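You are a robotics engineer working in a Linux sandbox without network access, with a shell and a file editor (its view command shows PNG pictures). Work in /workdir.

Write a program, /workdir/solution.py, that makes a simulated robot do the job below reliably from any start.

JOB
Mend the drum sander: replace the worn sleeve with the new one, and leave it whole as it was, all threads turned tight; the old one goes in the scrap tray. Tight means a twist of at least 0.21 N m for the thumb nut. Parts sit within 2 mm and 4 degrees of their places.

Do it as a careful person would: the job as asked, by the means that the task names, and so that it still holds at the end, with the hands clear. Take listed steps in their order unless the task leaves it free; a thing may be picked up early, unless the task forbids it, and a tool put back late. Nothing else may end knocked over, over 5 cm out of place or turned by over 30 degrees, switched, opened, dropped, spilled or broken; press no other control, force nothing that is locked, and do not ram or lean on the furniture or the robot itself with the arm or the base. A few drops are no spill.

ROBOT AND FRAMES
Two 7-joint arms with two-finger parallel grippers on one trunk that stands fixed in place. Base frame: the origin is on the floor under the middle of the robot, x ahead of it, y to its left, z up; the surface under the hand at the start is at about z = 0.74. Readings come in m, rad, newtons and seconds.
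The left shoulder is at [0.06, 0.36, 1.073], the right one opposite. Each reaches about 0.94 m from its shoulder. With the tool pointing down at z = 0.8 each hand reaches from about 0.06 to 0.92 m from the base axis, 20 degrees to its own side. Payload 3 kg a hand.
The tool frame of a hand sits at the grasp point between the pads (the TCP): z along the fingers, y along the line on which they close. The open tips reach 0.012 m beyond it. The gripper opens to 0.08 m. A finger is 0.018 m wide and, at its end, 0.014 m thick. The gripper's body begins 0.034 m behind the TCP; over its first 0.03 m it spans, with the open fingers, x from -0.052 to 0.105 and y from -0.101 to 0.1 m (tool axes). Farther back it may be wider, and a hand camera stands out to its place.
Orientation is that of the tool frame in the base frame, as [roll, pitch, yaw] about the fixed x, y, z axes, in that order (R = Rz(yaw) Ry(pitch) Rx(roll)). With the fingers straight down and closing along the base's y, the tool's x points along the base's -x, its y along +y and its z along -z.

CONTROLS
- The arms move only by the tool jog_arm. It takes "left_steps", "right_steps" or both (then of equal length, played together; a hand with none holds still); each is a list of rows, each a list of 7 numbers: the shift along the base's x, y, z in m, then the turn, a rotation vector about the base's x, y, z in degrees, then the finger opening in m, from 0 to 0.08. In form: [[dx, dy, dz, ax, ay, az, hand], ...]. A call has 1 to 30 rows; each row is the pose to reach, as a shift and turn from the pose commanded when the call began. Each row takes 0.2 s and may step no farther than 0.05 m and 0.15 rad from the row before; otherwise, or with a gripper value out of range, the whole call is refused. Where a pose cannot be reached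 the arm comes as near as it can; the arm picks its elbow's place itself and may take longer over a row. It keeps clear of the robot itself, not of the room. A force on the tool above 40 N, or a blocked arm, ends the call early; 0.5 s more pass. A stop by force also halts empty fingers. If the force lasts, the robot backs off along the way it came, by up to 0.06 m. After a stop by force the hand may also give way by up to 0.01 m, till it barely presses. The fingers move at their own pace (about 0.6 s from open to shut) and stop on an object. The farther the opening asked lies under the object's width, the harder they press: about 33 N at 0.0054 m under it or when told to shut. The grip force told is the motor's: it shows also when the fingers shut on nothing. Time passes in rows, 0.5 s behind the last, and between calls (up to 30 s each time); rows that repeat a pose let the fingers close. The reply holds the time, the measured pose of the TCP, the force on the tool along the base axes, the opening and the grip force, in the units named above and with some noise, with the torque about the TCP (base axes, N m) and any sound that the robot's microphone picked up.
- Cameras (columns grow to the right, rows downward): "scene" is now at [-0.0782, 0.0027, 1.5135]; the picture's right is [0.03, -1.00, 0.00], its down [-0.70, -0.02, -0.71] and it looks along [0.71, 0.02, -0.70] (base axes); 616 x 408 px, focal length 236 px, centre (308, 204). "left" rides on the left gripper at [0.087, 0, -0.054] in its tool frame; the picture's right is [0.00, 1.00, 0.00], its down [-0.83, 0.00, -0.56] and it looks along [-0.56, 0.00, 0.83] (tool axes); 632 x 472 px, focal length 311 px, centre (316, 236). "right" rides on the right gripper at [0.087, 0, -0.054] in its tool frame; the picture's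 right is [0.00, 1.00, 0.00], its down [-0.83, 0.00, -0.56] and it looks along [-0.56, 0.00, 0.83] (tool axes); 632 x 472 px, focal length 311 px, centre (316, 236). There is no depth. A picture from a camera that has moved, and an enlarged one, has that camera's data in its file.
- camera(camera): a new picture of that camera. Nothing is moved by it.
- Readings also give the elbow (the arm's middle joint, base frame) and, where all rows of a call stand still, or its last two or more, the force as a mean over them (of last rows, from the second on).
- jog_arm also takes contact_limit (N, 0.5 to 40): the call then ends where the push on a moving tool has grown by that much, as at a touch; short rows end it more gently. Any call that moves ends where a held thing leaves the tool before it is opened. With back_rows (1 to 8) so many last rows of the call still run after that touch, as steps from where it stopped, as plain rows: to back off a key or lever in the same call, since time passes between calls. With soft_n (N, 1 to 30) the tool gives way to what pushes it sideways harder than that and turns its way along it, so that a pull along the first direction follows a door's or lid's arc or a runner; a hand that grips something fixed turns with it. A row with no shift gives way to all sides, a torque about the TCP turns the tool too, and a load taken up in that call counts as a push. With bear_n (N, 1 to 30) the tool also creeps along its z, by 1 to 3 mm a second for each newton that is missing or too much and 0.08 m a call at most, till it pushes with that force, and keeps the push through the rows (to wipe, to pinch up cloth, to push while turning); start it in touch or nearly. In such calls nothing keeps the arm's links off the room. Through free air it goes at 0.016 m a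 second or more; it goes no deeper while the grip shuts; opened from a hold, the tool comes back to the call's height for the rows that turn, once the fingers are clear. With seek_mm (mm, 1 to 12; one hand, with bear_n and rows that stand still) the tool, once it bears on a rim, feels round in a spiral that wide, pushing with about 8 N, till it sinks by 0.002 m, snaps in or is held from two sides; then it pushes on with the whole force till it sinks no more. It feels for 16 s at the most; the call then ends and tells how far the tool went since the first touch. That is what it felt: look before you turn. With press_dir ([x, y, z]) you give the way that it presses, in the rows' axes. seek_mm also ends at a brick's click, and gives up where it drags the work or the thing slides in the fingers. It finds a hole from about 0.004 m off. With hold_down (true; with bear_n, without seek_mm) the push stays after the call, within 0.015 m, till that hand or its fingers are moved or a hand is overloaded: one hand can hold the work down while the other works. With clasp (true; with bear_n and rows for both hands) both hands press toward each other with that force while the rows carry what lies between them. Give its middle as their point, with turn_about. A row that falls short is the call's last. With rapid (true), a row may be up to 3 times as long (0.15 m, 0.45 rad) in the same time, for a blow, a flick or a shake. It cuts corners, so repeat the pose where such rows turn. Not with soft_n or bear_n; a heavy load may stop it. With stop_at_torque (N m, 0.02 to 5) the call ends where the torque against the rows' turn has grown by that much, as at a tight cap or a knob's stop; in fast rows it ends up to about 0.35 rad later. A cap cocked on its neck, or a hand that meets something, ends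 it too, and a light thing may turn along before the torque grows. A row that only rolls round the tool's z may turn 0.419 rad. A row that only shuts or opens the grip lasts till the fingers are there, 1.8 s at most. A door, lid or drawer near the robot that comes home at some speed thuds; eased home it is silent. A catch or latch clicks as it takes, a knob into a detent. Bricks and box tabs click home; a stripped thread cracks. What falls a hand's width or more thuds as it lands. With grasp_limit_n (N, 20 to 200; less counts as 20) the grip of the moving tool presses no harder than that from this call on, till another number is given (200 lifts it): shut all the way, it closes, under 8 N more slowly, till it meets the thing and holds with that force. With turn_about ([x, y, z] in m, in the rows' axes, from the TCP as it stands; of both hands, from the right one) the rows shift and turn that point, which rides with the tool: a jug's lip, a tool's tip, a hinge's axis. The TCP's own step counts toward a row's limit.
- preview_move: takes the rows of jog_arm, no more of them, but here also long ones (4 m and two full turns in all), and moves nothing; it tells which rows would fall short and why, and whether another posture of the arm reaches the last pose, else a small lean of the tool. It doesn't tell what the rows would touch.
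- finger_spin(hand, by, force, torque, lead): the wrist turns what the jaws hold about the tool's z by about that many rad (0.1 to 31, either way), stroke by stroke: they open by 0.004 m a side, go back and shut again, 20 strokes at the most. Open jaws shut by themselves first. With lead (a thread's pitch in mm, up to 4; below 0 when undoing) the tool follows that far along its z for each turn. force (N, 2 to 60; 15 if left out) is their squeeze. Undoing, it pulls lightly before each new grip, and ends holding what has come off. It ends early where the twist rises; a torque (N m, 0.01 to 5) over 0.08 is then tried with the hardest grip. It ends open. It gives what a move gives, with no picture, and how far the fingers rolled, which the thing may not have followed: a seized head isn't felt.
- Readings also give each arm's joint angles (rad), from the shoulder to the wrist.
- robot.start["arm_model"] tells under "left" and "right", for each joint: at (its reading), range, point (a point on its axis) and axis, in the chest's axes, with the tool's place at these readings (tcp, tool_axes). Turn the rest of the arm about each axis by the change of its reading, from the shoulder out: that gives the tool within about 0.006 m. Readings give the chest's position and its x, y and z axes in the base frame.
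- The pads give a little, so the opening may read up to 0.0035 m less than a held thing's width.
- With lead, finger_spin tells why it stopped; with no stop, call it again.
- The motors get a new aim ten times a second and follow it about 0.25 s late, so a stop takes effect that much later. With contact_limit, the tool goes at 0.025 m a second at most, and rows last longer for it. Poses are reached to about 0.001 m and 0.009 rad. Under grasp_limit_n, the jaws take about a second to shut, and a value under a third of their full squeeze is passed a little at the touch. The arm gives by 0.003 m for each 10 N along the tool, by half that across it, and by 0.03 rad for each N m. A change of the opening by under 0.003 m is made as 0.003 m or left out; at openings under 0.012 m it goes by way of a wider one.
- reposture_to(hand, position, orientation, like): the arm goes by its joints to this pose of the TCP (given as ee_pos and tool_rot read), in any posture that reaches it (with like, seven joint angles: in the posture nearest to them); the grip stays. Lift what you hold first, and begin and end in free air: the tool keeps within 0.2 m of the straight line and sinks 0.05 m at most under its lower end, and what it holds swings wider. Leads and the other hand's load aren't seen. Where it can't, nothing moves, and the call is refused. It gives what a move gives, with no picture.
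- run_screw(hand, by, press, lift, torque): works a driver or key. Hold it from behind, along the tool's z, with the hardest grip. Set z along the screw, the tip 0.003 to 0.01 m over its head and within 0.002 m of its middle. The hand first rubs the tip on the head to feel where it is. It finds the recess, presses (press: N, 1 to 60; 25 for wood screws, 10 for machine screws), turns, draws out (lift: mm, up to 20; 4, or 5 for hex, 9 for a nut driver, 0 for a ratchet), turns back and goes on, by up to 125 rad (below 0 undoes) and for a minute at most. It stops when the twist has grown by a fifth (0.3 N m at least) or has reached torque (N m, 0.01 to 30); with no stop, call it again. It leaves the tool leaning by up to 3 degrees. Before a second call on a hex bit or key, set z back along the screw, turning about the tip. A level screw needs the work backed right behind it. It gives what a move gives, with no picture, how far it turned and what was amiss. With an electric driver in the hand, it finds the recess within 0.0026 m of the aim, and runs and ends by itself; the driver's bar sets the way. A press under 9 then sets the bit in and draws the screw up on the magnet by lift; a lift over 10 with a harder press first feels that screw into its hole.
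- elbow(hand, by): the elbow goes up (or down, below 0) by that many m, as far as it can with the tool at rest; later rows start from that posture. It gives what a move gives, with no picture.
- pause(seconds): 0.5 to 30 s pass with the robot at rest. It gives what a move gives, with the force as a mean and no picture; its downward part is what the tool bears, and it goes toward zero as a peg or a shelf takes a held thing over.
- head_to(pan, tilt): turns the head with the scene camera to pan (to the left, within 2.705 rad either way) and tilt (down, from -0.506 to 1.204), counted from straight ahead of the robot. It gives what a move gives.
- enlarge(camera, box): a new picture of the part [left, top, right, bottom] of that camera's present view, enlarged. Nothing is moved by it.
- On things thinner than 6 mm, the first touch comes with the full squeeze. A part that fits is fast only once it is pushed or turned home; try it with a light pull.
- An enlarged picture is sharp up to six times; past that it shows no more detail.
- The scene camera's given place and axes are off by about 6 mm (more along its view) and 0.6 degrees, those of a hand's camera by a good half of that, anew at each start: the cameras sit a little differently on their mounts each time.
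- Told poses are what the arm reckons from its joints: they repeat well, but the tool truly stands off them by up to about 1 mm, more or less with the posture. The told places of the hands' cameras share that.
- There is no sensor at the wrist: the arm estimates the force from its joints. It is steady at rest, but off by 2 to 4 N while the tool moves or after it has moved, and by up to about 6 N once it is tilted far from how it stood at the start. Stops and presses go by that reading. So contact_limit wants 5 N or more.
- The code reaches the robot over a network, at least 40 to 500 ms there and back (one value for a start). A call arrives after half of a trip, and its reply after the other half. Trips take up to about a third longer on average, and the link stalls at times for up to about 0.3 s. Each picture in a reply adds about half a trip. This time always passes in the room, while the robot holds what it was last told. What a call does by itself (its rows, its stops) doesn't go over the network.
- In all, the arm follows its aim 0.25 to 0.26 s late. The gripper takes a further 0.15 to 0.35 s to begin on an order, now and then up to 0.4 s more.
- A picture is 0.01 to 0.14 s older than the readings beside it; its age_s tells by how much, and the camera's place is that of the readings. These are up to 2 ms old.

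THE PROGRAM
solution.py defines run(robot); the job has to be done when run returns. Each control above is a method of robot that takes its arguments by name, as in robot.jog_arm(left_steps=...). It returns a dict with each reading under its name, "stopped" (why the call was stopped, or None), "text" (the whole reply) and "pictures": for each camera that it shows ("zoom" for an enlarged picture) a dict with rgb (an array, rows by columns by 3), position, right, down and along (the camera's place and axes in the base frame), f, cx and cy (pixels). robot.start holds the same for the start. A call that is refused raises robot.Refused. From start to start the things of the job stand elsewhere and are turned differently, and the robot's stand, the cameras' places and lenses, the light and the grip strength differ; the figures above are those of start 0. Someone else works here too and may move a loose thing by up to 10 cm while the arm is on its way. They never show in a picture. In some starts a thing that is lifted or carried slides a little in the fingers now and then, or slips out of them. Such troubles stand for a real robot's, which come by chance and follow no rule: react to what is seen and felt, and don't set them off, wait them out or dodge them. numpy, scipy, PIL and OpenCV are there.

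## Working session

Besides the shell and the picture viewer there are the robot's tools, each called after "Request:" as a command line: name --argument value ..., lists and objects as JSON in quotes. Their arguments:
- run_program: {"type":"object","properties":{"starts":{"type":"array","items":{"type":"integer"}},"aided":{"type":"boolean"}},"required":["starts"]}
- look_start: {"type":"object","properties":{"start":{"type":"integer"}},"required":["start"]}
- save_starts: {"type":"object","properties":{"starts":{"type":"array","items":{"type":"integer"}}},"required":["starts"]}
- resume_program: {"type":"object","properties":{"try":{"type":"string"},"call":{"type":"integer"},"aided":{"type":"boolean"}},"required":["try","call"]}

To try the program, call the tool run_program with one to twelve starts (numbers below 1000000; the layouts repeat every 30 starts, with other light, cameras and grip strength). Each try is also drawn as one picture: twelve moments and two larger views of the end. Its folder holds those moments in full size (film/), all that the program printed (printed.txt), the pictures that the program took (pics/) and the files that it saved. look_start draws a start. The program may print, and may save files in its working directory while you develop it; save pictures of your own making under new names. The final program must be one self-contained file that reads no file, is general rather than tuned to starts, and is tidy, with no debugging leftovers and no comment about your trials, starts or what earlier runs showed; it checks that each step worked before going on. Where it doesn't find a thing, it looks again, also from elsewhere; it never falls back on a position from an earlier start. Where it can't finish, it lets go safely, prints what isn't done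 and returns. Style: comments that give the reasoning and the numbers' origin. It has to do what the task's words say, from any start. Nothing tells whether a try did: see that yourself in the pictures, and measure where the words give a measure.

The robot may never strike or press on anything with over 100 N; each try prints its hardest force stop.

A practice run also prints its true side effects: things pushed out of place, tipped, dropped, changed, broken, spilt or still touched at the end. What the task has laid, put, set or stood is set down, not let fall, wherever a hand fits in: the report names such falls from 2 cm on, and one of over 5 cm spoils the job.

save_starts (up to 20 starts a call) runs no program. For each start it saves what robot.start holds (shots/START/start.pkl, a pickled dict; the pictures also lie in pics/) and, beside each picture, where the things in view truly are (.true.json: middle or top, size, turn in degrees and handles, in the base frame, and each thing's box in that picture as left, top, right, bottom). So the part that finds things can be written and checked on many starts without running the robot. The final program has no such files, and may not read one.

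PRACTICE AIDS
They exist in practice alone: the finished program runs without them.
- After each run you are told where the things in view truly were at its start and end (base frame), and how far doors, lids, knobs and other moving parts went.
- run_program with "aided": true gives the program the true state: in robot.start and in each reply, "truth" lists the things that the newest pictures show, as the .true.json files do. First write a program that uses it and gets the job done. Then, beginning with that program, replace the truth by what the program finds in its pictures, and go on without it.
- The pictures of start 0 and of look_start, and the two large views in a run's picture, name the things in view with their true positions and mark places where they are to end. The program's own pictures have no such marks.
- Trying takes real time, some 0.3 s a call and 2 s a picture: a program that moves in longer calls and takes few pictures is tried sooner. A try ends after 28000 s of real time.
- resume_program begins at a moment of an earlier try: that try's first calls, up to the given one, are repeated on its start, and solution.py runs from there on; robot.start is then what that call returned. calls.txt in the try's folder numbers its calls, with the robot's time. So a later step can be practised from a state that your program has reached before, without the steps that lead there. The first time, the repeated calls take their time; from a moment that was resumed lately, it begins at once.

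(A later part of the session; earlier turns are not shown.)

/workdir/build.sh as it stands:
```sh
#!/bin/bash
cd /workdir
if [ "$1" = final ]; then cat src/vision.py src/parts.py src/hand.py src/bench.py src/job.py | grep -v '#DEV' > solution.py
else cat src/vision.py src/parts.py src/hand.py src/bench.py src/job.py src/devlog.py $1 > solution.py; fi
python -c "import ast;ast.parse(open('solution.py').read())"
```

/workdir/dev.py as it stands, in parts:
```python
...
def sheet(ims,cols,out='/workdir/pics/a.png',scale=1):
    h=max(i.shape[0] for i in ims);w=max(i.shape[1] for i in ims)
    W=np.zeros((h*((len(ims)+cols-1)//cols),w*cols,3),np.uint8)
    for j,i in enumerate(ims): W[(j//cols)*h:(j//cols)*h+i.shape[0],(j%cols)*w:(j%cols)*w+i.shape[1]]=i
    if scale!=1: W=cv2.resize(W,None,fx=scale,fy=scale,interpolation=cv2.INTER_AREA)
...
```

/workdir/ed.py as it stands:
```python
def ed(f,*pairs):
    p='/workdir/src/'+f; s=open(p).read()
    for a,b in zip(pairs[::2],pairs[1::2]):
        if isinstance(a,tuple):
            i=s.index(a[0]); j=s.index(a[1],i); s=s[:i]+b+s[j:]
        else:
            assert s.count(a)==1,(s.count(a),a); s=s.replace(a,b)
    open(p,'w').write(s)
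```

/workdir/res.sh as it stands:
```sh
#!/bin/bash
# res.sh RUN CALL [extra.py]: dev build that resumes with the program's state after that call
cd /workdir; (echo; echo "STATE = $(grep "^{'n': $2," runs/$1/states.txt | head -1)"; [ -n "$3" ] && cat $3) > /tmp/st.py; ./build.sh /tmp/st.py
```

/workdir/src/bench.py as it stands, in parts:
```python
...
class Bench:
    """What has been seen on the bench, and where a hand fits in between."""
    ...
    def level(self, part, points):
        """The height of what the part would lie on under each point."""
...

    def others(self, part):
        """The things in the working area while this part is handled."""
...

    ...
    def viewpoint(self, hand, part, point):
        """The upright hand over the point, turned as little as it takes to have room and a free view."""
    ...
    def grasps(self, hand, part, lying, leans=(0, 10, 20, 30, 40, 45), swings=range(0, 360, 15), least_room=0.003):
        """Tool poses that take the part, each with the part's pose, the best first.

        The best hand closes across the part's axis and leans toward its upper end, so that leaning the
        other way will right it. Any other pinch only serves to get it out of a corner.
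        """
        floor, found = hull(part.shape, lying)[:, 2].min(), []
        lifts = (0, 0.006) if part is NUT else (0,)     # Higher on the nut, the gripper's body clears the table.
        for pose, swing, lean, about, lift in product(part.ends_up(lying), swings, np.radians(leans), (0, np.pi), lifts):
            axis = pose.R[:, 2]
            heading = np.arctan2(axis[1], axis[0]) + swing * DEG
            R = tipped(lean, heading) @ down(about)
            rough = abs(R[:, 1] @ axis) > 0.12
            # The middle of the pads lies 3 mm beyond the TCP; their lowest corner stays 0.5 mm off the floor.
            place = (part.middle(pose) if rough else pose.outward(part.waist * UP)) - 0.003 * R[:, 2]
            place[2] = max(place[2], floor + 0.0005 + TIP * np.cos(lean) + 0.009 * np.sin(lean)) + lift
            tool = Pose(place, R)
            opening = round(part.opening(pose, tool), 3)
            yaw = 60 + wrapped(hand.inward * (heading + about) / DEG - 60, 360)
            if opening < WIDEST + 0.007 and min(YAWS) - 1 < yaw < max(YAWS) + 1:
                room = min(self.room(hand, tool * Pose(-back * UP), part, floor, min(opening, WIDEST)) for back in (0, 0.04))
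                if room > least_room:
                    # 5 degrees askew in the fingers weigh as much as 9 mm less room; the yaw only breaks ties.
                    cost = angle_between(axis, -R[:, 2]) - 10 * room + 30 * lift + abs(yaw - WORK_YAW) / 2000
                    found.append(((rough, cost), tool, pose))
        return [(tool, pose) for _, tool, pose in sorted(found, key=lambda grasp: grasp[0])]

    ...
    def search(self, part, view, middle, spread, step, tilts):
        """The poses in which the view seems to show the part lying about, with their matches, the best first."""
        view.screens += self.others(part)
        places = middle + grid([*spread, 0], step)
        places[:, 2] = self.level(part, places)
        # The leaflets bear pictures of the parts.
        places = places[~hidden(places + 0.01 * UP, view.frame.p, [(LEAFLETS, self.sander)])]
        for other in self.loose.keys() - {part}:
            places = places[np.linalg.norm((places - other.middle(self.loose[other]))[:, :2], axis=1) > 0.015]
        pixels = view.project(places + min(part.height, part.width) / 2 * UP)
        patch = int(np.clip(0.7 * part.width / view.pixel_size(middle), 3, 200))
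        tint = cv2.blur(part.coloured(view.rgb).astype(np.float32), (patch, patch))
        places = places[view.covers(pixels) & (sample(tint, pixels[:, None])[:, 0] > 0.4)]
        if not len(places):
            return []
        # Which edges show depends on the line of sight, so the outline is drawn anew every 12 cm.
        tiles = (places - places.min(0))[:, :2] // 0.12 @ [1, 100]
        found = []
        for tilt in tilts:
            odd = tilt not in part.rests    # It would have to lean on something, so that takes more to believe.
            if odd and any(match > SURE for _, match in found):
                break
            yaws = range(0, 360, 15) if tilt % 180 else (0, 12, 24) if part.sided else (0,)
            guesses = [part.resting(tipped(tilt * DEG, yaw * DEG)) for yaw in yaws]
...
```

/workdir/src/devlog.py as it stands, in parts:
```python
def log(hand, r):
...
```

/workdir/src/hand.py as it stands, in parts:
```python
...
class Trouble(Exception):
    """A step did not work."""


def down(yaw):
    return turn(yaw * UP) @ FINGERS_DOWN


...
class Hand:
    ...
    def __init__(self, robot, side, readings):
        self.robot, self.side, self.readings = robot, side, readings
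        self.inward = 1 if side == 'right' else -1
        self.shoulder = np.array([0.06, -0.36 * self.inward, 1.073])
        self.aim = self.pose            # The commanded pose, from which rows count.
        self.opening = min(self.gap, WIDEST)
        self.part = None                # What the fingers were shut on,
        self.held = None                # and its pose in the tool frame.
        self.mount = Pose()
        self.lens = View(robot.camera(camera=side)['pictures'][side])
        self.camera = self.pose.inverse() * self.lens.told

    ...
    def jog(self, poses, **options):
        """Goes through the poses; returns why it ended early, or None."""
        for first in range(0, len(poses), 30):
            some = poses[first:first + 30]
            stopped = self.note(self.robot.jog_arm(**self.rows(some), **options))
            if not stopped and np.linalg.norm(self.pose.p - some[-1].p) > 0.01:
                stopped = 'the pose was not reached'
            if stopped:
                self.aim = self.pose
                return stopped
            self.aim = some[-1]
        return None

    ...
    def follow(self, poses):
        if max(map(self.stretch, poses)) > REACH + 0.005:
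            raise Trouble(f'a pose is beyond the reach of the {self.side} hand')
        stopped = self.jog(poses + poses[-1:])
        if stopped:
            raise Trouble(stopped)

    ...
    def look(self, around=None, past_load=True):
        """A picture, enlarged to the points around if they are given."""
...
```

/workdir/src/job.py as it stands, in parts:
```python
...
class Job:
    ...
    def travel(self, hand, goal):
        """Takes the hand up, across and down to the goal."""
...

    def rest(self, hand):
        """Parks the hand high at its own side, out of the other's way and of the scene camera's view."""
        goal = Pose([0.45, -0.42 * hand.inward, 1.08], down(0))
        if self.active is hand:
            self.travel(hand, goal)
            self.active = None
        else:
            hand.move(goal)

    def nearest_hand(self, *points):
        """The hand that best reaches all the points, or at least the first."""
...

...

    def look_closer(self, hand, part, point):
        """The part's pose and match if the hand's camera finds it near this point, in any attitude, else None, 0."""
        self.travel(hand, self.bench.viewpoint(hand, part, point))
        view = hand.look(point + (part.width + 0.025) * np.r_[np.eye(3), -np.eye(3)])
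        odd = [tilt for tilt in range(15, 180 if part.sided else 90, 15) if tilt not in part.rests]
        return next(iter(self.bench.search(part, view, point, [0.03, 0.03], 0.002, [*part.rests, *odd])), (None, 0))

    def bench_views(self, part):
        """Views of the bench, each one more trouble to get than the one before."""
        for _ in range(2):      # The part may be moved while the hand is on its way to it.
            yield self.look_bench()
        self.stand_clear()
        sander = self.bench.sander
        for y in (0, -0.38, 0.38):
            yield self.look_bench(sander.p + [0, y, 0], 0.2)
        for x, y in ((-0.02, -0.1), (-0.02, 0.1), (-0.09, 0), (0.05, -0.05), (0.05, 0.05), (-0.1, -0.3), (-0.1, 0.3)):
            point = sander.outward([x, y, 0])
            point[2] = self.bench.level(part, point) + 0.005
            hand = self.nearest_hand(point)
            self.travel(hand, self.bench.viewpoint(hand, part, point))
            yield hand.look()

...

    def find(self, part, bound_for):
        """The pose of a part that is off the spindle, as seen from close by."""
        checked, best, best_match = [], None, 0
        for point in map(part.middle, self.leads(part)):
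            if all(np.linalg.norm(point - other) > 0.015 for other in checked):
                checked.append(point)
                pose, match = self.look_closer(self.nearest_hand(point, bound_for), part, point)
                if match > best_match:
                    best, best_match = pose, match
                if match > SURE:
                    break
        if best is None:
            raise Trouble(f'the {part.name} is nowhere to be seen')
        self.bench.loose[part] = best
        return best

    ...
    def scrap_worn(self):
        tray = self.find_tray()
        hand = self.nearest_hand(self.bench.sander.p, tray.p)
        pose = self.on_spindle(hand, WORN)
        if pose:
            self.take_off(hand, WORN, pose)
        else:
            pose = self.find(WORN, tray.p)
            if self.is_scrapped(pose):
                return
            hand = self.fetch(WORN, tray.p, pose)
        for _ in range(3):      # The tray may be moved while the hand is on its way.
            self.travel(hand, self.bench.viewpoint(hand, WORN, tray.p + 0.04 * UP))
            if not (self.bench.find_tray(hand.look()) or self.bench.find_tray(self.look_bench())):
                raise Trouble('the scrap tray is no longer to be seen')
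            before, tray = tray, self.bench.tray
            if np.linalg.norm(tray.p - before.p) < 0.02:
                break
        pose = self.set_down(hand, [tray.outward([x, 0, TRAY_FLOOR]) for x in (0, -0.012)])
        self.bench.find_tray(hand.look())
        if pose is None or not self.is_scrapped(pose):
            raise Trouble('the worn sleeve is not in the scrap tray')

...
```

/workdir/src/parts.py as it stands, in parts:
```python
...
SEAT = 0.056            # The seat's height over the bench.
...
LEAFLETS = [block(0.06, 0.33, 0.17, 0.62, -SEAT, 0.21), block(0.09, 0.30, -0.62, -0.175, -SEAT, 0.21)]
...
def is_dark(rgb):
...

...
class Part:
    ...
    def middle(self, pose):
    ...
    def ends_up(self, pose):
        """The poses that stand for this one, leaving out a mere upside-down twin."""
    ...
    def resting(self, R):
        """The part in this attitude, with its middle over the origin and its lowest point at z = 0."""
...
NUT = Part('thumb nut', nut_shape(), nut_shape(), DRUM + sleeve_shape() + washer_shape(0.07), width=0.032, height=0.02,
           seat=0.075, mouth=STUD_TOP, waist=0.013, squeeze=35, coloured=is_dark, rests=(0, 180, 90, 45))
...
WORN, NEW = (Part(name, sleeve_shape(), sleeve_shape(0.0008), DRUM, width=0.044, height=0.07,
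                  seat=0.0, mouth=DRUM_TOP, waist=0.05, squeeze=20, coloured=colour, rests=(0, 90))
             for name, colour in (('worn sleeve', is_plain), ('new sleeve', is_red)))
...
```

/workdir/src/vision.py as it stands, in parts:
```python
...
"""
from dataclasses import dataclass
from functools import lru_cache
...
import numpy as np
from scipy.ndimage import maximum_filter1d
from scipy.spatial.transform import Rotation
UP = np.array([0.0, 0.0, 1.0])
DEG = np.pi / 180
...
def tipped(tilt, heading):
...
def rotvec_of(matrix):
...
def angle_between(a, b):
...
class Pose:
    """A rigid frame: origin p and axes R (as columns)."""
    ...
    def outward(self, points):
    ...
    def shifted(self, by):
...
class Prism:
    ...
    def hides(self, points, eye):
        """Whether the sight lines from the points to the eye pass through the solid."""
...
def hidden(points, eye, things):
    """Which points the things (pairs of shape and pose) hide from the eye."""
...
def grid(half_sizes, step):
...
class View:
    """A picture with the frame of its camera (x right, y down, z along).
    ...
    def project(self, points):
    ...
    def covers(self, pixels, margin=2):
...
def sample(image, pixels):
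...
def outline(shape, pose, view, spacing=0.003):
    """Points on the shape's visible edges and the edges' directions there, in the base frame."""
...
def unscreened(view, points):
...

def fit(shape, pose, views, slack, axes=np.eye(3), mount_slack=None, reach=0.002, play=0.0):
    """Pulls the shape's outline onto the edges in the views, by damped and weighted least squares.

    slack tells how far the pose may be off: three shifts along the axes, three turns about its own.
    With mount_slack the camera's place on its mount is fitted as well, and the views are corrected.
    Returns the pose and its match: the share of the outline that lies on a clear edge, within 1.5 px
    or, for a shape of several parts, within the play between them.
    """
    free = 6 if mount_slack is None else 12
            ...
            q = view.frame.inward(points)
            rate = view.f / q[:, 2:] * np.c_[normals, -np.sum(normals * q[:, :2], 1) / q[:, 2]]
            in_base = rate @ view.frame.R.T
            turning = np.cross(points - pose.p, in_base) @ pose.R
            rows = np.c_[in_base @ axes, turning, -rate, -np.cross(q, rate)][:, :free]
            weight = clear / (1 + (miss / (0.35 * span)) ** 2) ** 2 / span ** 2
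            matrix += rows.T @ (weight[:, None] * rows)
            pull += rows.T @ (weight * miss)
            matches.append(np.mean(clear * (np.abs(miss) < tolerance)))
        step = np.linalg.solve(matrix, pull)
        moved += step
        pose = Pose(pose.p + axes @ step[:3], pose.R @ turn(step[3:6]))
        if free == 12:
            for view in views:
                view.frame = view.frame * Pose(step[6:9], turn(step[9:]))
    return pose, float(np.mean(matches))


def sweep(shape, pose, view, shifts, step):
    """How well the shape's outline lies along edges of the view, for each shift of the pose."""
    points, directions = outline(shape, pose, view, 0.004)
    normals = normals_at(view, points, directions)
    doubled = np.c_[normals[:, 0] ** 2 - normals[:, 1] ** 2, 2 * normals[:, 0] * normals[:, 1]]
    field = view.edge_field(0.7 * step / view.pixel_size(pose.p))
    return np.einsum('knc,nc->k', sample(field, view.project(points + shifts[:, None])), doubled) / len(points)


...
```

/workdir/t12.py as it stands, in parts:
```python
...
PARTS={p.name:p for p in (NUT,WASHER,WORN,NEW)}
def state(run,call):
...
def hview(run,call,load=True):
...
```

```bash
cd /workdir && cat t11.py | head -40; grep -n "" runs/025_start5/calls.txt | sed -n '750,765p' | cut -c1-200; ls runs/025_start5/pics | wc -l;  ls runs/018_start5/pics | head -30 | tr '\n' ' '
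```

```text
from t10 import *
def pic(run,call):
    run=glob.glob(f'runs/{run}*')[0]
    calls=[l.split() for l in open(f'{run}/calls.txt') if l[0].isdigit()]
    kind=[c[3] for c in calls if int(c[0])==call][0]
    cam=[int(c[0]) for c in calls if c[3]==kind]
    fs=sorted(f for f in glob.glob(f'{run}/pics/*.png') if '/000_' not in f and ('zoom' in f)==(kind=='enlarge'))
    return load(fs[cam.index(call)-len(cam)])
if __name__=='__main__':
    p,m=mount('017_start0','right'); p2,m2=mount('017_start0','left')
    ims=[]
    for c in (251,253):
        v=View(pic('017_start0',c),m); ims.append(draw(S,v,[(HOUSING+FLANGE,Pose([.6489,-.006,.7964]))])[::-1,::-1])
    ims.append(pic('017_start0',289)['rgb']); ims.append(pic('017_start0',292)['rgb'][::-1,::-1])
    sheet(ims,2)
750:750 1707.3 s pause
751:751 1709.3 s jog_arm
752:752 1709.6 s enlarge
753:753 1711.2 s pause
754:754 1711.5 s camera
755:755 1712.0 s camera
756:756 1712.5 s camera
757:757 1713.0 s enlarge
758:758 1717.7 s jog_arm
759:759 1718.0 s enlarge
760:760 1718.5 s enlarge
761:761 1724.2 s jog_arm
762:762 1724.5 s enlarge
763:763 1732.2 s jog_arm
764:764 1735.0 s jog_arm
765:765 1735.3 s enlarge
130
000_left.json 000_left.png 000_right.json 000_right.png 000_scene.json 000_scene.png 002_left.json 002_left.png 003_right.json 003_right.png 008_scene.json 008_scene.png 009_zoom.json 009_zoom.png 012_right.json 012_right.png 014_zoom.json 014_zoom.png 018_zoom.json 018_zoom.png 021_zoom.json 021_zoom.png 023_zoom.json 023_zoom.png 035_left.json 035_left.png 038_zoom.json 038_zoom.png 042_zoom.json 042_zoom.png 
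```

```bash
cd /workdir && ./build.sh && cat t10.py | head -30; awk '$1>=753' runs/025_start5/calls.txt | grep -E "enlarge|camera" | awk '{printf "%s%s ", $1, substr($4,1,1)}'; echo; ls runs/025_start5/pics/*.png | wc -l
```

```text
import solution as S, time, re, glob
from solution import *
from dev import *
np.set_printoptions(precision=4,suppress=True,linewidth=200)
S.dbg=print
def mount(run,side):
    for l in open(f'runs/{run}/log.txt'):
        if 'calibrated '+side in l:
            a=re.findall(r'\[([^\]]*)\]',l); f=lambda s:np.array([float(x) for x in s.split()])
            return f(a[1]),Pose(f(a[2]),turn(f(a[3])))
if __name__=='__main__':
    run='012_start0'
    v=View(load(sorted(glob.glob(f'runs/{run}/pics/*zoom.png'))[-1]))
    p,m=locate(HOUSING+DRUM,[Pose([.65,-.005,.796])],v,[.04,.04,0],[.02,.02,.001,1e-3,1e-3,.1],step=.004); print(p.p,m)
    b=Bench(Pose(p.p))
    t=time.time(); b.find_tray(v); print(time.time()-t)
    for part in (NEW,WORN,NUT,WASHER):
        v.screens=[]
        t=time.time(); r=b.search(part,v,b.sander.p-[.05,0,SEAT],[.24,.48],.004,part.rests); print(time.time()-t,len(r))
754c 755c 756c 757e 759e 760e 762e 765e 768e 769e 771e 773e 775e 777e 779e 781e 782e 784e 785e 788e 791c 794e 798c 800c 805e 809c 814e 818c 823e 825c 827e 832e 833e 836e 838e 841e 842e 844e 846e 848e 850e 853e 854e 857e 859e 860e 863e 866c 869e 873c 878e 881e 883c 888e 892c 897e 901c 905e 910e 912c 916e 921c 925e 931e 
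65
```

```bash
cd /workdir && python - <<'E'
from ed import ed
ed('vision.py',
"""            matches.append(np.mean(clear * (np.abs(miss) < tolerance)))
""","""            matches.append(share_matched(clear * (np.abs(miss) < tolerance), normals))
""",
"def fit(shape, pose, views", '''def share_matched(on_edge, normals):
    """The share of an outline that lies on edges. It counts only as far as edges of every direction
    bear it out, since some of any outline lies along the straight edges of a tray or a leaflet."""
    weakest = eigvalsh(normals.T @ (on_edge[:, None] * normals), normals.T @ normals + 1e-9 * np.eye(2))[0]
    LAST[:] = [on_edge.mean(), weakest]  #DEV
    return min(on_edge.mean(), 99 * weakest)


LAST = []  #DEV
def fit(shape, pose, views''',
"from scipy.ndimage","from scipy.linalg import eigvalsh\nfrom scipy.ndimage")
E
./build.sh
cat > t17.py <<'E'
from t12 import *
import sys
S.dbg=lambda *a:None
def bench_of(st):
    b=Bench(Pose(*st['sander'])); b.tray=st['tray'] and Pose(*st['tray']); b.loose={PARTS[k]:Pose(*v) for k,v in st['loose'].items()}; return b
def close_looks(run):
    R=glob.glob(f'runs/{run}*')[0]; prev=''
    for l in open(R+'/log.txt'):
        if ' search ' in l and 'look_closer' in prev:
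            n=int(l[1:l.index(']')]); name=re.search(r'search (\w+ \w+)',l)[1]
            best=re.search(r'\(\[([^\]]*)\], (\d+), ([\d.]+)',l); err=re.search(r'err \[([^\]]*)\]',l)
            if best: yield n,PARTS[name],np.array(eval(best[1])),float(best[3]),err and np.linalg.norm([float(x) for x in err[1].split()])
        prev=l
if __name__=='__main__':
  for run in sys.argv[1:]:
    for n,part,p,m,err in close_looks(run):
        try: v,g,st=hview(run,n)
        except Exception as e: continue
        b=bench_of(st); S.GOOD=0.3
        odd = [tilt for tilt in range(15, 180 if part.sided else 90, 15) if tilt not in part.rests]
        r=b.search(part,v,p,[.01,.01],.002,[*part.rests,*odd])
        if r:
            fit(part.shape,r[0][0],[v],[1e-6]*6)
            print(run,n,part.name,'TRUE' if err and err<5 else 'false',m,round(angle_between(r[0][0].R[:,2],UP)/DEG),np.round(S.LAST,2))
E
timeout 550 python t17.py 025 024 > /tmp/a.txt & timeout 550 python t17.py 023 022 021 020 018_start1 018_start3 > /tmp/b.txt; wait; cat /tmp/a.txt /tmp/b.txt | sort -k5,5 -k6,6n | awk '{print $1,$2,$4,$5,$6,$7,$8,$9,$10}' | column -c 200
```

```text
Traceback (most recent call last):
  File "/workdir/t17.py", line 21, in <module>
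    r=b.search(part,v,p,[.01,.01],.002,[*part.rests,*odd])
  File "/workdir/solution.py", line 885, in search
    places = places[view.covers(pixels) & (sample(tint, pixels[:, None])[:, 0] > 0.4)]
                                           ~~~~~~^^^^^^^^^^^^^^^^^^^^^^^
  File "/workdir/solution.py", line 218, in sample
    return cv2.remap(image, pixels.astype(np.float32), None, cv2.INTER_LINEAR)
           ~~~~~~~~~^^^^^^^^^^^^^^^^^^^^^^^^^^^^^^^^^^^^^^^^^^^^^^^^^^^^^^^^^^
cv2.error: OpenCV(4.12.0) /io/opencv/modules/imgproc/src/imgwarp.cpp:1703: error: (-215:Assertion failed) !_map1.empty() in function 'remap'

bash: column: command not found
```

```bash
cd /workdir && python - <<'E'
from ed import ed
ed('bench.py',
"""        places = places[view.covers(pixels) & (sample(tint, pixels[:, None])[:, 0] > 0.4)]
""","""        columns, rows = pixels.clip(0, view.size - 1).astype(int).T
        places = places[view.covers(pixels) & (tint[rows, columns] > 0.4)]
""")
E
./build.sh
timeout 550 python t17.py 025 024 > /tmp/a.txt & timeout 550 python t17.py 023 022 021 020 018_start1 018_start3 > /tmp/b.txt; wait; cat /tmp/a.txt /tmp/b.txt | sort -k5,5 -k6,6n | awk '{print $1,$2,$4,$5,$6,$7,$8,$9,$10}' | paste - - - 
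```

```text
020 242 nut TRUE 0.77 92 [0.84 0.81] 	018_start3 107 washer TRUE 0.86 0 [0.84 0.76] 	018_start3 165 washer TRUE 0.87 0 [0.87 0.83] 
021 296 nut TRUE 0.87 0 [0.87 0.86] 	022 300 nut TRUE 0.87 0 [0.87 0.87] 	018_start3 192 nut TRUE 0.88 0 [0.87 0.81] 
018_start3 417 nut TRUE 0.91 0 [0.91 0.87] 	022 327 nut TRUE 0.91 0 [0.9 0.85] 	022 375 nut TRUE 0.92 0 [0.92 0.9 ]
022 429 nut TRUE 0.92 90 [0.92 0.91] 	018_start3 85 nut TRUE 0.93 0 [0.93 0.91] 	022 352 nut TRUE 0.93 0 [0.93 0.9 ]
022 423 nut TRUE 0.93 90 [0.93 0.92] 	018_start3 264 nut TRUE 0.94 0 [0.94 0.92] 	018_start3 342 nut TRUE 0.94 0 [0.94 0.93] 
021 206 nut TRUE 0.94 0 [0.94 0.92] 	021 253 nut TRUE 0.94 90 [0.94 0.93] 	018_start3 224 nut TRUE 0.95 0 [0.95 0.93] 
018_start3 227 nut TRUE 0.95 0 [0.95 0.92] 	018_start3 267 nut TRUE 0.95 0 [0.95 0.93] 	018_start3 345 nut TRUE 0.95 0 [0.95 0.95] 
020 207 nut TRUE 0.95 90 [0.95 0.93] 	021 230 nut TRUE 0.95 180 [0.95 0.92] 	018_start3 309 nut TRUE 0.96 0 [0.96 0.95] 
018_start3 377 nut TRUE 0.96 0 [0.96 0.95] 	018_start3 380 nut TRUE 0.96 0 [0.96 0.96] 	020 272 nut TRUE 0.96 90 [0.96 0.91] 
020 341 nut TRUE 0.96 90 [0.96 0.92] 	020 306 nut TRUE 0.97 90 [0.97 0.96] 	021 274 nut TRUE 0.97 0 [0.97 0.95] 
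018_start3 133 sleeve TRUE 0.98 0 [0.98 0.98] 	018_start3 138 sleeve TRUE 0.98 0 [0.99 0.98] 	020 183 nut TRUE 0.98 0 [0.98 0.97] 
021 182 nut TRUE 0.99 0 [0.99 0.99] 	022 400 nut false 0.95 180 [0.95 0.95] 	
```

```bash
cd /workdir && sed -i "s/ and 'look_closer' in prev:/ and 'travel' in prev and int(prev[1:prev.index(']')])==int(l[1:l.index(']')])-1:/" t17.py && sed -i "s/        b=bench_of(st); S.GOOD=0.3/        if v.frame.p[2]>1.3: continue\n        b=bench_of(st); S.GOOD=0.3/; s/print(run,n,part.name,/print(run+('w' if v.f<400 else 'z'),n,part.name,/" t17.py
timeout 550 python t17.py 025  > /tmp/a.txt & timeout 550 python t17.py 024 023 > /tmp/b.txt; wait; cat /tmp/a.txt /tmp/b.txt | sort -k5,5 -k6,6n | awk '{print $1,$2,$4,$5,$6,$7,$8,$9,$10}' | paste - - - 
```

```text
025z 832 nut TRUE 0.57 79 [0.67 0.57] 	023z 517 nut TRUE 0.79 91 [0.79 0.77] 	024z 543 nut TRUE 0.88 0 [0.88 0.83] 
024z 501 nut TRUE 0.89 90 [0.89 0.87] 	024z 669 nut TRUE 0.89 0 [0.89 0.84] 	023z 495 nut TRUE 0.9 90 [0.9 0.88] 
024z 629 nut TRUE 0.92 90 [0.92 0.87] 	023z 450 nut TRUE 0.93 90 [0.93 0.91] 	023z 472 nut TRUE 0.93 0 [0.93 0.9 ]
024z 585 nut TRUE 0.93 0 [0.93 0.89] 	024z 651 nut TRUE 0.93 0 [0.93 0.91] 	024z 690 nut TRUE 0.93 180 [0.93 0.9 ]
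023z 569 nut TRUE 0.94 90 [0.94 0.89] 	024z 609 nut TRUE 0.94 180 [0.94 0.91] 	023z 429 nut TRUE 0.95 90 [0.95 0.95] 
024z 522 nut TRUE 0.95 90 [0.95 0.89] 	024z 565 nut TRUE 0.95 0 [0.94 0.91] 	025z 827 nut TRUE 0.95 90 [0.95 0.94] 
023z 540 nut TRUE 0.96 90 [0.96 0.91] 	024z 734 nut TRUE 0.97 0 [0.97 0.95] 	024z 713 nut TRUE 0.98 90 [0.98 0.97] 
025z 841 nut false 0.27 93 [0.29 0.28] 	025z 823 nut false 0.29 63 [0.4 0.11] 	024z 780 nut false 0.3 125 [0.5 0.26] 
024z 852 nut false 0.33 71 [0.79 0.33] 	025z 838 nut false 0.34 50 [0.33 0.18] 	024z 832 nut false 0.35 68 [0.56 0.03] 
024z 792 nut false 0.37 113 [0.44 0.19] 	024z 816 nut false 0.37 90 [0.37 0.33] 	025z 869 nut false 0.37 70 [0.47 0.14] 
025z 916 nut false 0.37 66 [0.54 0.22] 	025z 814 nut false 0.38 87 [0.38 0.12] 	024z 841 nut false 0.41 88 [0.29 0.2 ]
024z 778 nut false 0.42 104 [0.67 0.04] 	024z 843 nut false 0.42 92 [0.38 0.32] 	024z 765 nut false 0.44 47 [0.33 0.26] 
024z 806 nut false 0.48 89 [0.4 0.09] 	025z 844 nut false 0.48 93 [0.44 0.09] 	025z 853 nut false 0.5 61 [0.59 0.12] 
025z 848 nut false 0.53 125 [0.66 0.36] 	024z 838 nut false 0.56 88 [0.38 0.19] 	023z 566 nut false 0.57 56 [0.66 0.14] 
024w 782 nut false 0.57 45 [0.81 0.27] 	024w 809 nut false 0.57 90 [0.73 0.59] 	024z 776 nut false 0.58 91 [0.6 0.52] 
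024z 788 nut false 0.58 103 [0.57 0.08] 	025w 798 nut false 0.58 140 [0.67 0.43] 	025z 863 nut false 0.58 56 [0.68 0.37] 
025z 784 nut false 0.59 56 [0.69 0.12] 	025z 925 nut false 0.59 68 [0.69 0.36] 	025z 768 nut false 0.61 0 [0.32 0.21] 
025z 788 nut false 0.61 90 [0.73 0.02] 	025z 771 nut false 0.62 90 [0.78 0.1 ]	025w 866 nut false 0.64 38 [0.77 0.2 ]
025w 912 nut false 0.64 45 [0.63 0.28] 	024w 785 nut false 0.65 43 [0.68 0.47] 	025w 825 nut false 0.65 44 [0.72 0.39] 
025w 873 nut false 0.65 88 [0.67 0.41] 	025z 905 nut false 0.65 103 [0.77 0.2 ]	024w 812 nut false 0.66 49 [0.71 0.52] 
025w 800 nut false 0.66 46 [0.68 0.15] 	025z 762 nut false 0.68 91 [0.34 0.14] 	025z 794 nut false 0.68 98 [0.6 0.14] 
024w 820 nut false 0.69 86 [0.69 0.27] 	025w 791 nut false 0.69 39 [0.75 0.25] 	025w 883 nut false 0.69 46 [0.68 0.2 ]
024w 828 nut false 0.72 45 [0.82 0.45] 	025w 901 nut false 0.72 92 [0.78 0.6 ]	025z 897 nut false 0.74 96 [0.6 0.28] 
025w 809 nut false 0.76 42 [0.78 0.71] 	025w 892 nut false 0.76 42 [0.79 0.48] 	024w 799 nut false 0.78 42 [0.78 0.4 ]
025w 818 nut false 0.78 92 [0.69 0.42] 	024z 856 nut false 0.85 90 [0.85 0.1 ]	025w 921 nut false 0.85 44 [0.79 0.47] 
```

```bash
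cd /workdir && python - <<'E'
from ed import ed
ed('vision.py',"99 * weakest","weakest + 0.15","    LAST[:] = [on_edge.mean(), weakest]  #DEV\n","","LAST = []  #DEV\n","")
ed('bench.py',
("        lifts = (0, 0.006)","            axis = pose.R[:, 2]"),
"""        # Off the nut's waist, upward or toward the lean, the hand gets at it close beside the sander's table.
        offsets = [(0, 0), (0, 0.006), (0.008, 0)] if part is NUT else [(0, 0)]
        for pose, swing, lean, about, (out, lift) in product(part.ends_up(lying), swings, np.radians(leans),
                                                             (0, np.pi), offsets):
""",
"""            tool = Pose(place, R)
""","""            tool = Pose(place + out * tipped(0, heading)[:, 0], R)
""",
"30 * lift +","30 * (out + lift) +")
E
(echo "PART=NUT; SEED=5; COUNT=3"; cat x_drop.py) > /tmp/x.py; ./res.sh 024_start5 752 /tmp/x.py
```

```text
(no output)
```

Request:
resume_program --try "runs/024_start5" --call 752 --aided true

```text
start 5: the program ran to its end; ended at 1884 s after 55 calls; force stops 0; side effects: none; picture: runs/026_start5/film.png
truly, at the start (base frame, m): new sleeve middle [0.514, -0.158, 0.775], turned -62.0 degrees; clamp washer middle [0.65, 0.045, 0.868], turned -90.0 degrees; thumb nut middle [0.65, 0.045, 0.881], turned -90.0 degrees; worn sleeve middle [0.65, 0.045, 0.831], turned -90.0 degrees; scrap tray top [0.62, 0.315, 0.744], turned -90.0 degrees; mailer leaflet middle [0.833, -0.345, 0.873], turned 90.0 degrees; scrap tray middle [0.62, 0.315, 0.755], turned -90.0 degrees; drum sander middle [0.677, 0.045, 0.813], turned -90.0 degrees
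truly, at the end (base frame, m): new sleeve middle [0.649, 0.045, 0.831], turned -101.0 degrees; clamp washer middle [0.65, 0.046, 0.868], turned -90.0 degrees; thumb nut middle [0.62, -0.051, 0.755], turned -1.0 degrees; worn sleeve middle [0.621, 0.315, 0.779], turned -45.0 degrees; scrap tray top [0.62, 0.315, 0.744], turned -90.0 degrees; drum sander middle [0.676, 0.045, 0.813], turned -90.0 degrees; white mailer tuck flap middle [0.847, 0.075, 0.741], turned to -0.0 degrees (shut 90.0, open 0.0); white mailer left lid wing middle [0.926, -0.027, 0.741], turned to 0.0 degrees (shut 90.0, open 0.0); white mailer lid middle [0.928, 0.075, 0.741], turned to -0.0 degrees (shut 90.0, open 0.0); white mailer right lid wing middle [0.926, 0.178, 0.741], turned to 0.0 degrees (shut 90.0, open 0.0); scrap tray middle [0.62, 0.315, 0.755], turned -90.0 degrees; white mailer left back ear middle [1.014, -0.039, 0.741], turned to 0.0 degrees (shut 90.0, open 0.0); white mailer back wall middle [1.012, 0.075, 0.741], turned to -0.0 degrees (shut 90.0, open 0.0); mailer leaflet middle [0.833, -0.345, 0.873], turned 90.0 degrees; white mailer right back ear middle [1.014, 0.19, 0.741], turned to 0.0 degrees (shut 90.0, open 0.0)
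truly, parts that move: white mailer tuck flap turns from 90 (shut) to 0 (open) degrees: -0 at the start, -0 to -0 on the way, -0 at the end; white mailer left lid wing turns from 90 (shut) to 0 (open) degrees: 0 at the start, 0 to 0 on the way, 0 at the end; white mailer lid turns from 90 (shut) to 0 (open) degrees: -0 at the start, -0 to -0 on the way, -0 at the end; white mailer right lid wing turns from 90 (shut) to 0 (open) degrees: 0 at the start, 0 to 0 on the way, 0 at the end; white mailer left back ear turns from 90 (shut) to 0 (open) degrees: 0 at the start, 0 to 0 on the way, 0 at the end; white mailer back wall turns from 90 (shut) to 0 (open) degrees: -0 at the start, -0 to -0 on the way, -0 at the end; white mailer right back ear turns from 90 (shut) to 0 (open) degrees: 0 at the start, 0 to 0 on the way, 0 at the end
Done: the new sleeve is on, the thumb nut is tight, and the worn sleeve is in the scrap tray.
```

```bash
cd /workdir && grep -E "search|TROUBLE|RESULT|DROP|pick_up |preview" runs/026_start5/log.txt | cut -c1-200 | sed 's/truth.*//' | head -80
```

```text
[760] search thumb nut [([0.556, 0.297, 0.75], 0, 0.73), ([0.598, 0.046, 0.802], 180, 0.71), ([0.595, 0.045, 0.802], 0, 0.68)] 
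[762] search thumb nut [([0.574, 0.289, 0.76], 89, 0.29), ([0.556, 0.278, 0.755], 90, 0.27), ([0.582, 0.323, 0.757], 46, 0.21)] 
[764] search thumb nut [([0.625, 0.059, 0.809], 105, 0.4), ([0.621, 0.057, 0.807], 93, 0.29), ([0.608, 0.067, 0.808], 89, 0.25)] 
[766] search thumb nut [([0.631, 0.053, 0.805], 28, 0.28), ([0.629, 0.05, 0.807], 61, 0.26), ([0.629, 0.055, 0.802], 180, 0.24)] 
[767] search thumb nut [([0.557, 0.298, 0.75], 0, 0.7), ([0.634, 0.028, 0.808], 85, 0.64), ([0.592, 0.045, 0.802], 0, 0.59)] 
[769] search thumb nut [([0.594, 0.048, 0.802], 0, 0.59), ([0.624, 0.044, 0.802], 0, 0.52), ([0.591, 0.032, 0.808], 87, 0.52)] 
[770] search thumb nut [([0.73, -0.454, 0.754], 45, 0.56), ([0.729, -0.464, 0.754], 47, 0.53), ([0.665, -0.485, 0.755], 92, 0.48)] 
[771] search thumb nut [([0.564, 0.332, 0.754], 45, 0.79), ([0.565, 0.308, 0.754], 43, 0.76), ([0.666, 0.369, 0.76], 89, 0.61)] 
[773] search thumb nut [([0.573, 0.348, 0.76], 88, 0.24), ([0.556, 0.36, 0.755], 90, 0.23), ([0.556, 0.349, 0.755], 90, 0.23)] 
[775] search thumb nut [([0.656, 0.363, 0.759], 60, 0.2), ([0.635, 0.354, 0.757], 28, 0.17), ([0.654, 0.363, 0.754], 180, 0.16)] 
[778] search thumb nut [([0.772, 0.013, 0.754], 44, 0.61), ([0.653, 0.238, 0.754], 40, 0.5), ([0.764, 0.006, 0.75], 180, 0.44)] 
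[782] TROUBLE the pose was not reached
[783] search thumb nut [([0.557, 0.297, 0.75], 0, 0.78), ([0.631, 0.039, 0.802], 0, 0.59), ([0.59, 0.033, 0.808], 87, 0.59)] 
[787] search thumb nut [([0.554, 0.281, 0.755], 90, 0.26), ([0.554, 0.324, 0.755], 89, 0.24), ([0.556, 0.277, 0.756], 77, 0.23)] 
[788] search thumb nut [([0.634, 0.028, 0.808], 85, 0.63), ([0.592, 0.044, 0.802], 0, 0.6), ([0.596, 0.045, 0.802], 180, 0.59)] 
[790] search thumb nut [([0.628, 0.052, 0.802], 0, 0.33), ([0.612, 0.044, 0.806], 45, 0.26), ([0.622, 0.047, 0.802], 0, 0.25)] 
[792] search thumb nut [([0.591, 0.032, 0.808], 88, 0.66), ([0.732, -0.196, 0.753], 43, 0.51), ([0.56, 0.268, 0.75], 0, 0.49)] 
[794] search thumb nut [([0.613, 0.054, 0.808], 89, 0.22), ([0.619, 0.05, 0.808], 88, 0.22), ([0.617, 0.061, 0.808], 88, 0.18)] 
[795] search thumb nut [([0.73, -0.457, 0.754], 44, 0.48), ([0.729, -0.463, 0.754], 46, 0.39), ([0.699, -0.165, 0.756], 87, 0.38)] 
[796] search thumb nut [([0.566, 0.339, 0.754], 45, 0.87), ([0.565, 0.308, 0.754], 44, 0.77), ([0.664, 0.368, 0.759], 88, 0.71)] 
[798] search thumb nut [([0.594, 0.324, 0.76], 87, 0.38), ([0.58, 0.307, 0.754], 0, 0.25), ([0.58, 0.309, 0.757], 45, 0.24)] 
[800] search thumb nut [([0.659, 0.371, 0.759], 90, 0.32), ([0.636, 0.349, 0.758], 43, 0.28), ([0.647, 0.371, 0.759], 92, 0.26)] 
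[803] search thumb nut [([0.773, 0.013, 0.754], 44, 0.6), ([0.716, 0.044, 0.802], 180, 0.57), ([0.672, -0.051, 0.755], 90, 0.47)] 
[807] TROUBLE the pose was not reached
[807] RESULT False 48
```

```bash
cd /workdir && awk -F'[][]' '$2>=776 && $2<=782' runs/026_start5/log.txt | cut -c1-420
```

```text
[776] 1778 l follow<move<travel [0.4497, 0.4198, 1.0792] lean [-0.1 -0. ] yaw 0 F [0.1, -0.7, 0.2] Mz -0.02 gap 0.046 0.1 
[777] 1783 r follow<move<travel [0.6281, -0.0545, 0.9667] lean [-0.3  0.1] yaw 45 F [1.0, 0.2, -0.8] Mz -0.06 gap 0.046 0.0 
[778] search thumb nut [([0.772, 0.013, 0.754], 44, 0.61), ([0.653, 0.238, 0.754], 40, 0.5), ([0.764, 0.006, 0.75], 180, 0.44)] truth [0.62, -0.051, 0.755] tilt 90 err [152.1  63.7  -1.2]
[779] 1790 r follow<move<travel [0.4493, -0.4201, 1.0803] lean [ 0.  -0.3] yaw 0 F [-0.3, 0.6, 0.2] Mz -0.14 gap 0.046 0.2 
[780] 1792 l follow<move<travel [0.4495, 0.4199, 1.0793] lean [-0.1 -0. ] yaw 0 F [-1.9, -1.0, 0.3] Mz 0.02 gap 0.046 0.0 
[781] 1796 l follow<move<travel [0.5683, 0.0126, 0.9664] lean [ 0.1 -0.2] yaw 15 F [-1.7, -0.6, 1.3] Mz -0.02 gap 0.046 0.2 
[782] 1799 l follow<move<travel [0.7005, 0.0134, 0.9659] lean [-0.1 -0.1] yaw 15 F [-1.5, -1.6, 1.8] Mz -0.03 gap 0.046 0.1 ['left hand out of reach, approached as far as the arm can: row 6 (row 6: joint 1 at its end (1 is at the shoulder); short by 0.013 ']
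[782] TROUBLE the pose was not reached
```

```bash
cd /workdir && python - <<'E'
from t17 import *
S.dbg=print
v,g,st=hview('026',778)
b=bench_of(st)
P=NUT.resting(tipped(np.pi/2,np.pi/2)).shifted([0.62,-0.051,0.74])
v.screens+=b.others(NUT)
print(fit(NUT.shape,P,[v],[.005,.005,.002,.1,.1,1])[1])
pts,_=outline(NUT.shape,P,v); print(unscreened(v,pts).mean())
r=b.search(NUT,v,np.array([0.62,-0.051,0.74]),[.02,.02],.004,NUT.rests)
im=pic('026',778)['rgb']
sheet([im[::-1,::-1],(is_dark(v.rgb)[::-1,::-1,None]*np.uint8([255,255,255])),pic('026',769)['rgb'],pic('026',771)['rgb']],2)
E
```

```text
0.6529454588890076
0.8529411764705882
search thumb nut [([0.622, -0.051, 0.753], 46, 0.67), ([0.61, -0.051, 0.755], 93, 0.56), ([0.61, -0.048, 0.75], 180, 0.54)] 
```

View /workdir/pics/a.png

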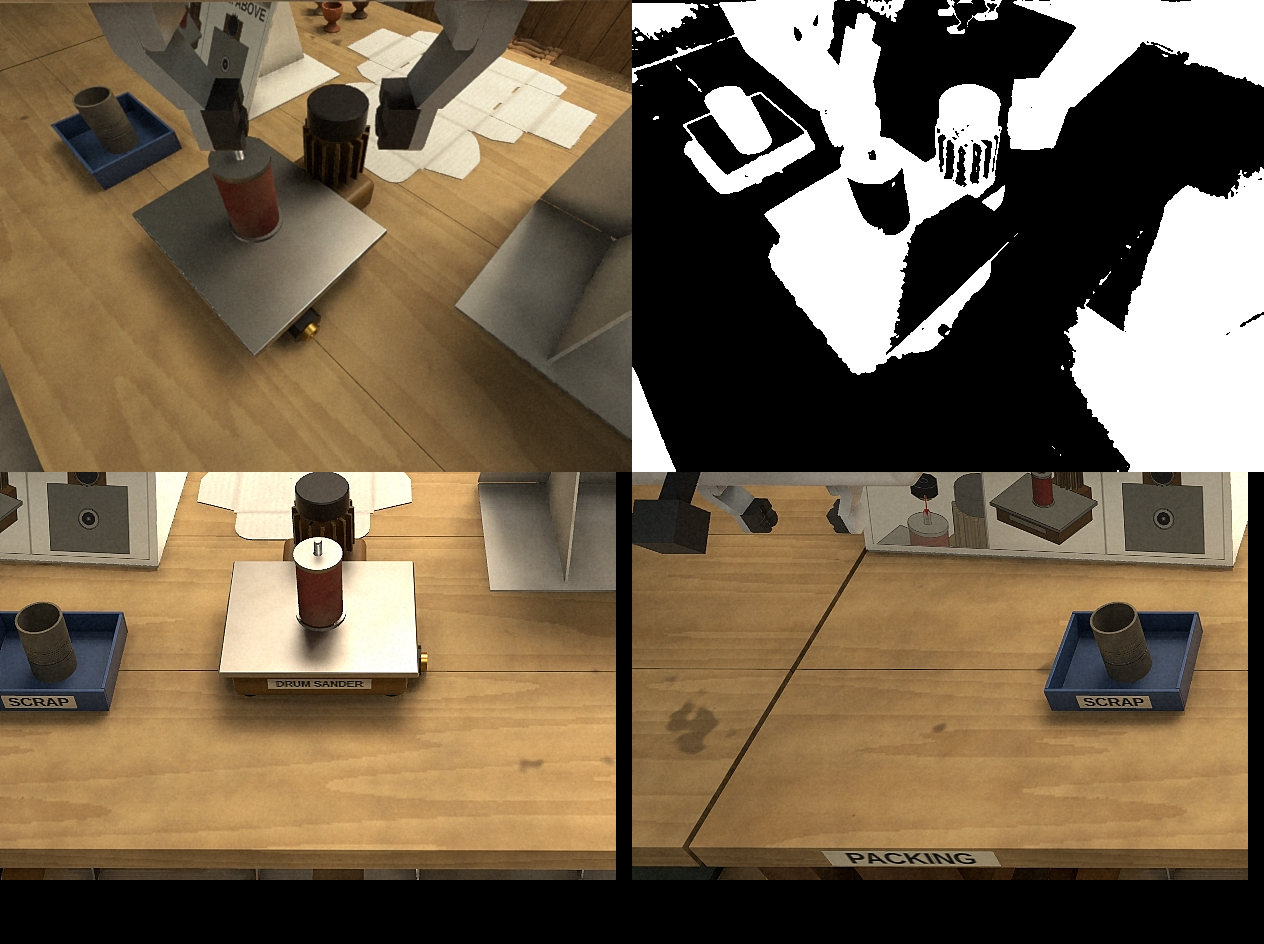

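```bash
cd /workdir && python - <<'E'
from ed import ed
ed('vision.py',
"""    return np.einsum('knc,nc->k', sample(field, view.project(points + shifts[:, None])), doubled) / len(points)
""","""    along = np.einsum('knc,nc->kn', sample(field, view.project(points + shifts[:, None])), doubled)
    one_sided = np.linalg.norm(along @ (doubled - doubled.mean(0)), axis=1) / len(points)
    return along.mean(1) - one_sided
""")
ed('hand.py',
'''    """A step did not work."""
''','''    """A step did not work."""


class OutOfReach(Trouble):
    """The arm came only near a pose."""
''',
"""                stopped = 'the pose was not reached'
""","""                self.aim = self.pose
                raise OutOfReach(f'the {self.side} hand falls short of a pose')
""",
"raise Trouble(f'a pose is beyond","raise OutOfReach(f'a pose is beyond")
ed('job.py',
"""        self.travel(hand, self.bench.viewpoint(hand, part, point))
        view = hand.look(point +""","""        self.hover(hand, part, point)
        view = hand.look(point +""",
"""            self.travel(hand, self.bench.viewpoint(hand, part, point))
            yield""","""            self.hover(hand, part, point)
            yield""",
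"self.travel(hand, self.bench.viewpoint(hand, WORN, tray.p + 0.04 * UP))","self.hover(hand, WORN, tray.p + 0.04 * UP)",
"    def rest(self, hand):",'''    def hover(self, hand, part, point):
        with suppress(OutOfReach):      # For a look, near is good enough.
            self.travel(hand, self.bench.viewpoint(hand, part, point))

    def rest(self, hand):''')
ed('vision.py',"from dataclasses","from contextlib import suppress\nfrom dataclasses")
E
./build.sh; python - <<'E'
from t17 import *
S.dbg=print
for c in (778,803,760,769,771):
    st=state('026',c-1); b=bench_of(st)
    v=hview('026',c)[0] if c>775 else View(pic('026',c),Pose(*st['scene_mount']))
    t=time.time(); r=b.search(NUT,v,*b.area,.004,NUT.rests); print(time.time()-t)
E
```

```text
search thumb nut [([0.644, 0.026, 0.885], 43, 0.49), ([0.728, 0.035, 0.807], 90, 0.41), ([0.77, 0.008, 0.754], 45, 0.41)] 
2.5341227054595947
search thumb nut [([0.773, 0.013, 0.754], 44, 0.6), ([0.712, 0.047, 0.806], 44, 0.54), ([0.714, 0.037, 0.802], 180, 0.5)] 
2.8120110034942627
search thumb nut [([0.672, 0.359, 0.755], 89, 0.79), ([0.664, 0.369, 0.759], 89, 0.74), ([0.593, 0.045, 0.802], 0, 0.71)] 
2.4897422790527344
search thumb nut [([0.667, 0.356, 0.759], 87, 0.79), ([0.594, 0.048, 0.802], 0, 0.59), ([0.599, 0.048, 0.806], 95, 0.55)] 
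1.955254316329956
search thumb nut [([0.673, 0.359, 0.756], 88, 0.79), ([0.567, 0.269, 0.754], 45, 0.63), ([0.666, 0.369, 0.76], 89, 0.61)] 
0.9830944538116455
```

```bash
cd /workdir && python - <<'E'
from t17 import *
S.dbg=print
v,g,st=hview('026',778); b=bench_of(st)
print(b.sander.p, rotvec_of(b.sander.R)/DEG)
P=NUT.resting(tipped(np.pi/2,np.pi/2)).shifted([0.62,-0.051,0.74])
sh=grid([.008,.008,0],.004)
print(sweep(NUT.shape,P,v,sh,.004).reshape(5,5)); print(b.level(NUT,sh+[0.62,-0.051,0.74]).reshape(5,5))
op=S.peaks
def pk(s,p,a,c):
    r=op(s,p,a,c)
    if c==5: print([(p[i].round(3).tolist(),round(s[i],2)) for i in r])
    return r
S.peaks=pk
r=b.search(NUT,v,*b.area,.004,[90])
E
```

```text
[0.6493 0.0448 0.7961] [-0.      0.     -0.2242]
[[-0.1139 -0.231  -0.1833 -0.121  -0.2197]
 [ 0.0479 -0.1426 -0.0002  0.0185 -0.1775]
 [-0.0284 -0.0575  0.0339  0.0193 -0.1467]
 [-0.233  -0.1456 -0.0867 -0.0609 -0.2521]
 [-0.1826 -0.0211 -0.059   0.0426 -0.129 ]]
[[0.7401 0.7401 0.7401 0.7401 0.7401]
 [0.7401 0.7401 0.7401 0.7401 0.7401]
 [0.7401 0.7401 0.7401 0.7401 0.7401]
 [0.7921 0.7921 0.7921 0.7921 0.7921]
 [0.7921 0.7921 0.7921 0.7921 0.7921]]
[([0.726, 0.033, 0.792], np.float64(0.47)), ([0.77, 0.069, 0.74], np.float64(0.45)), ([0.726, 0.049, 0.792], np.float64(0.43)), ([0.798, 0.089, 0.74], np.float64(0.42)), ([0.83, 0.137, 0.74], np.float64(0.42))]
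search thumb nut [([0.728, 0.035, 0.807], 90, 0.41), ([0.77, 0.073, 0.755], 90, 0.0), ([0.726, 0.049, 0.807], 90, 0.0)] 
```

```bash
cd /workdir && python - <<'E'
from ed import ed
ed('job.py',
"(part.width + 0.025) * np.r_","(part.width + 0.035) * np.r_","[0.03, 0.03], 0.002","[0.044, 0.044], 0.002",
("        for x, y in ((-0.02, -0.1)","    def find(self"),
'''        for y in (-0.3, 0.3):
            point = sander.p + [-0.1, y, -SEAT]
            hand = self.nearest_hand(point)
            self.hover(hand, part, point)
            yield hand.look()

    def leads(self, part):
        """Points where the part may lie: where it was last seen, what wider views suggest, and what the sander hides."""
        if part in self.bench.loose:
            yield part.middle(self.bench.loose[part])
        for view in self.bench_views(part):
            for pose, _ in self.bench.search(part, view, *self.bench.area, 0.004, part.rests)[:3]:
                yield part.middle(pose)
        for side, (x, y) in product((-1, 1), ((-0.095, 0.045), (-0.05, 0.11), (0.03, 0.11), (0.1, 0.07), (0.045, 0.02))):
            point = self.bench.sander.outward([x, side * y, 0])
            yield np.array([*point[:2], self.bench.level(part, point) + 0.01])

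''',
"for point in map(part.middle, self.leads(part)):","for point in self.leads(part):")
ed('bench.py',
("        # The leaflets bear pictures","        for other in self.loose.keys()"),"",
"""        if not len(places):
            return []
""","""        # The leaflets count here too, because they bear pictures of the parts.
        places = places[~hidden(places + 0.015 * UP, view.frame.p, view.screens + [(LEAFLETS, self.sander)])]
        if not len(places):
            return []
""")
E
(echo "PART=NUT; SEED=5; COUNT=8"; cat x_drop.py) > /tmp/x.py; ./res.sh 024_start5 752 /tmp/x.py
```

```text
(no output)
```

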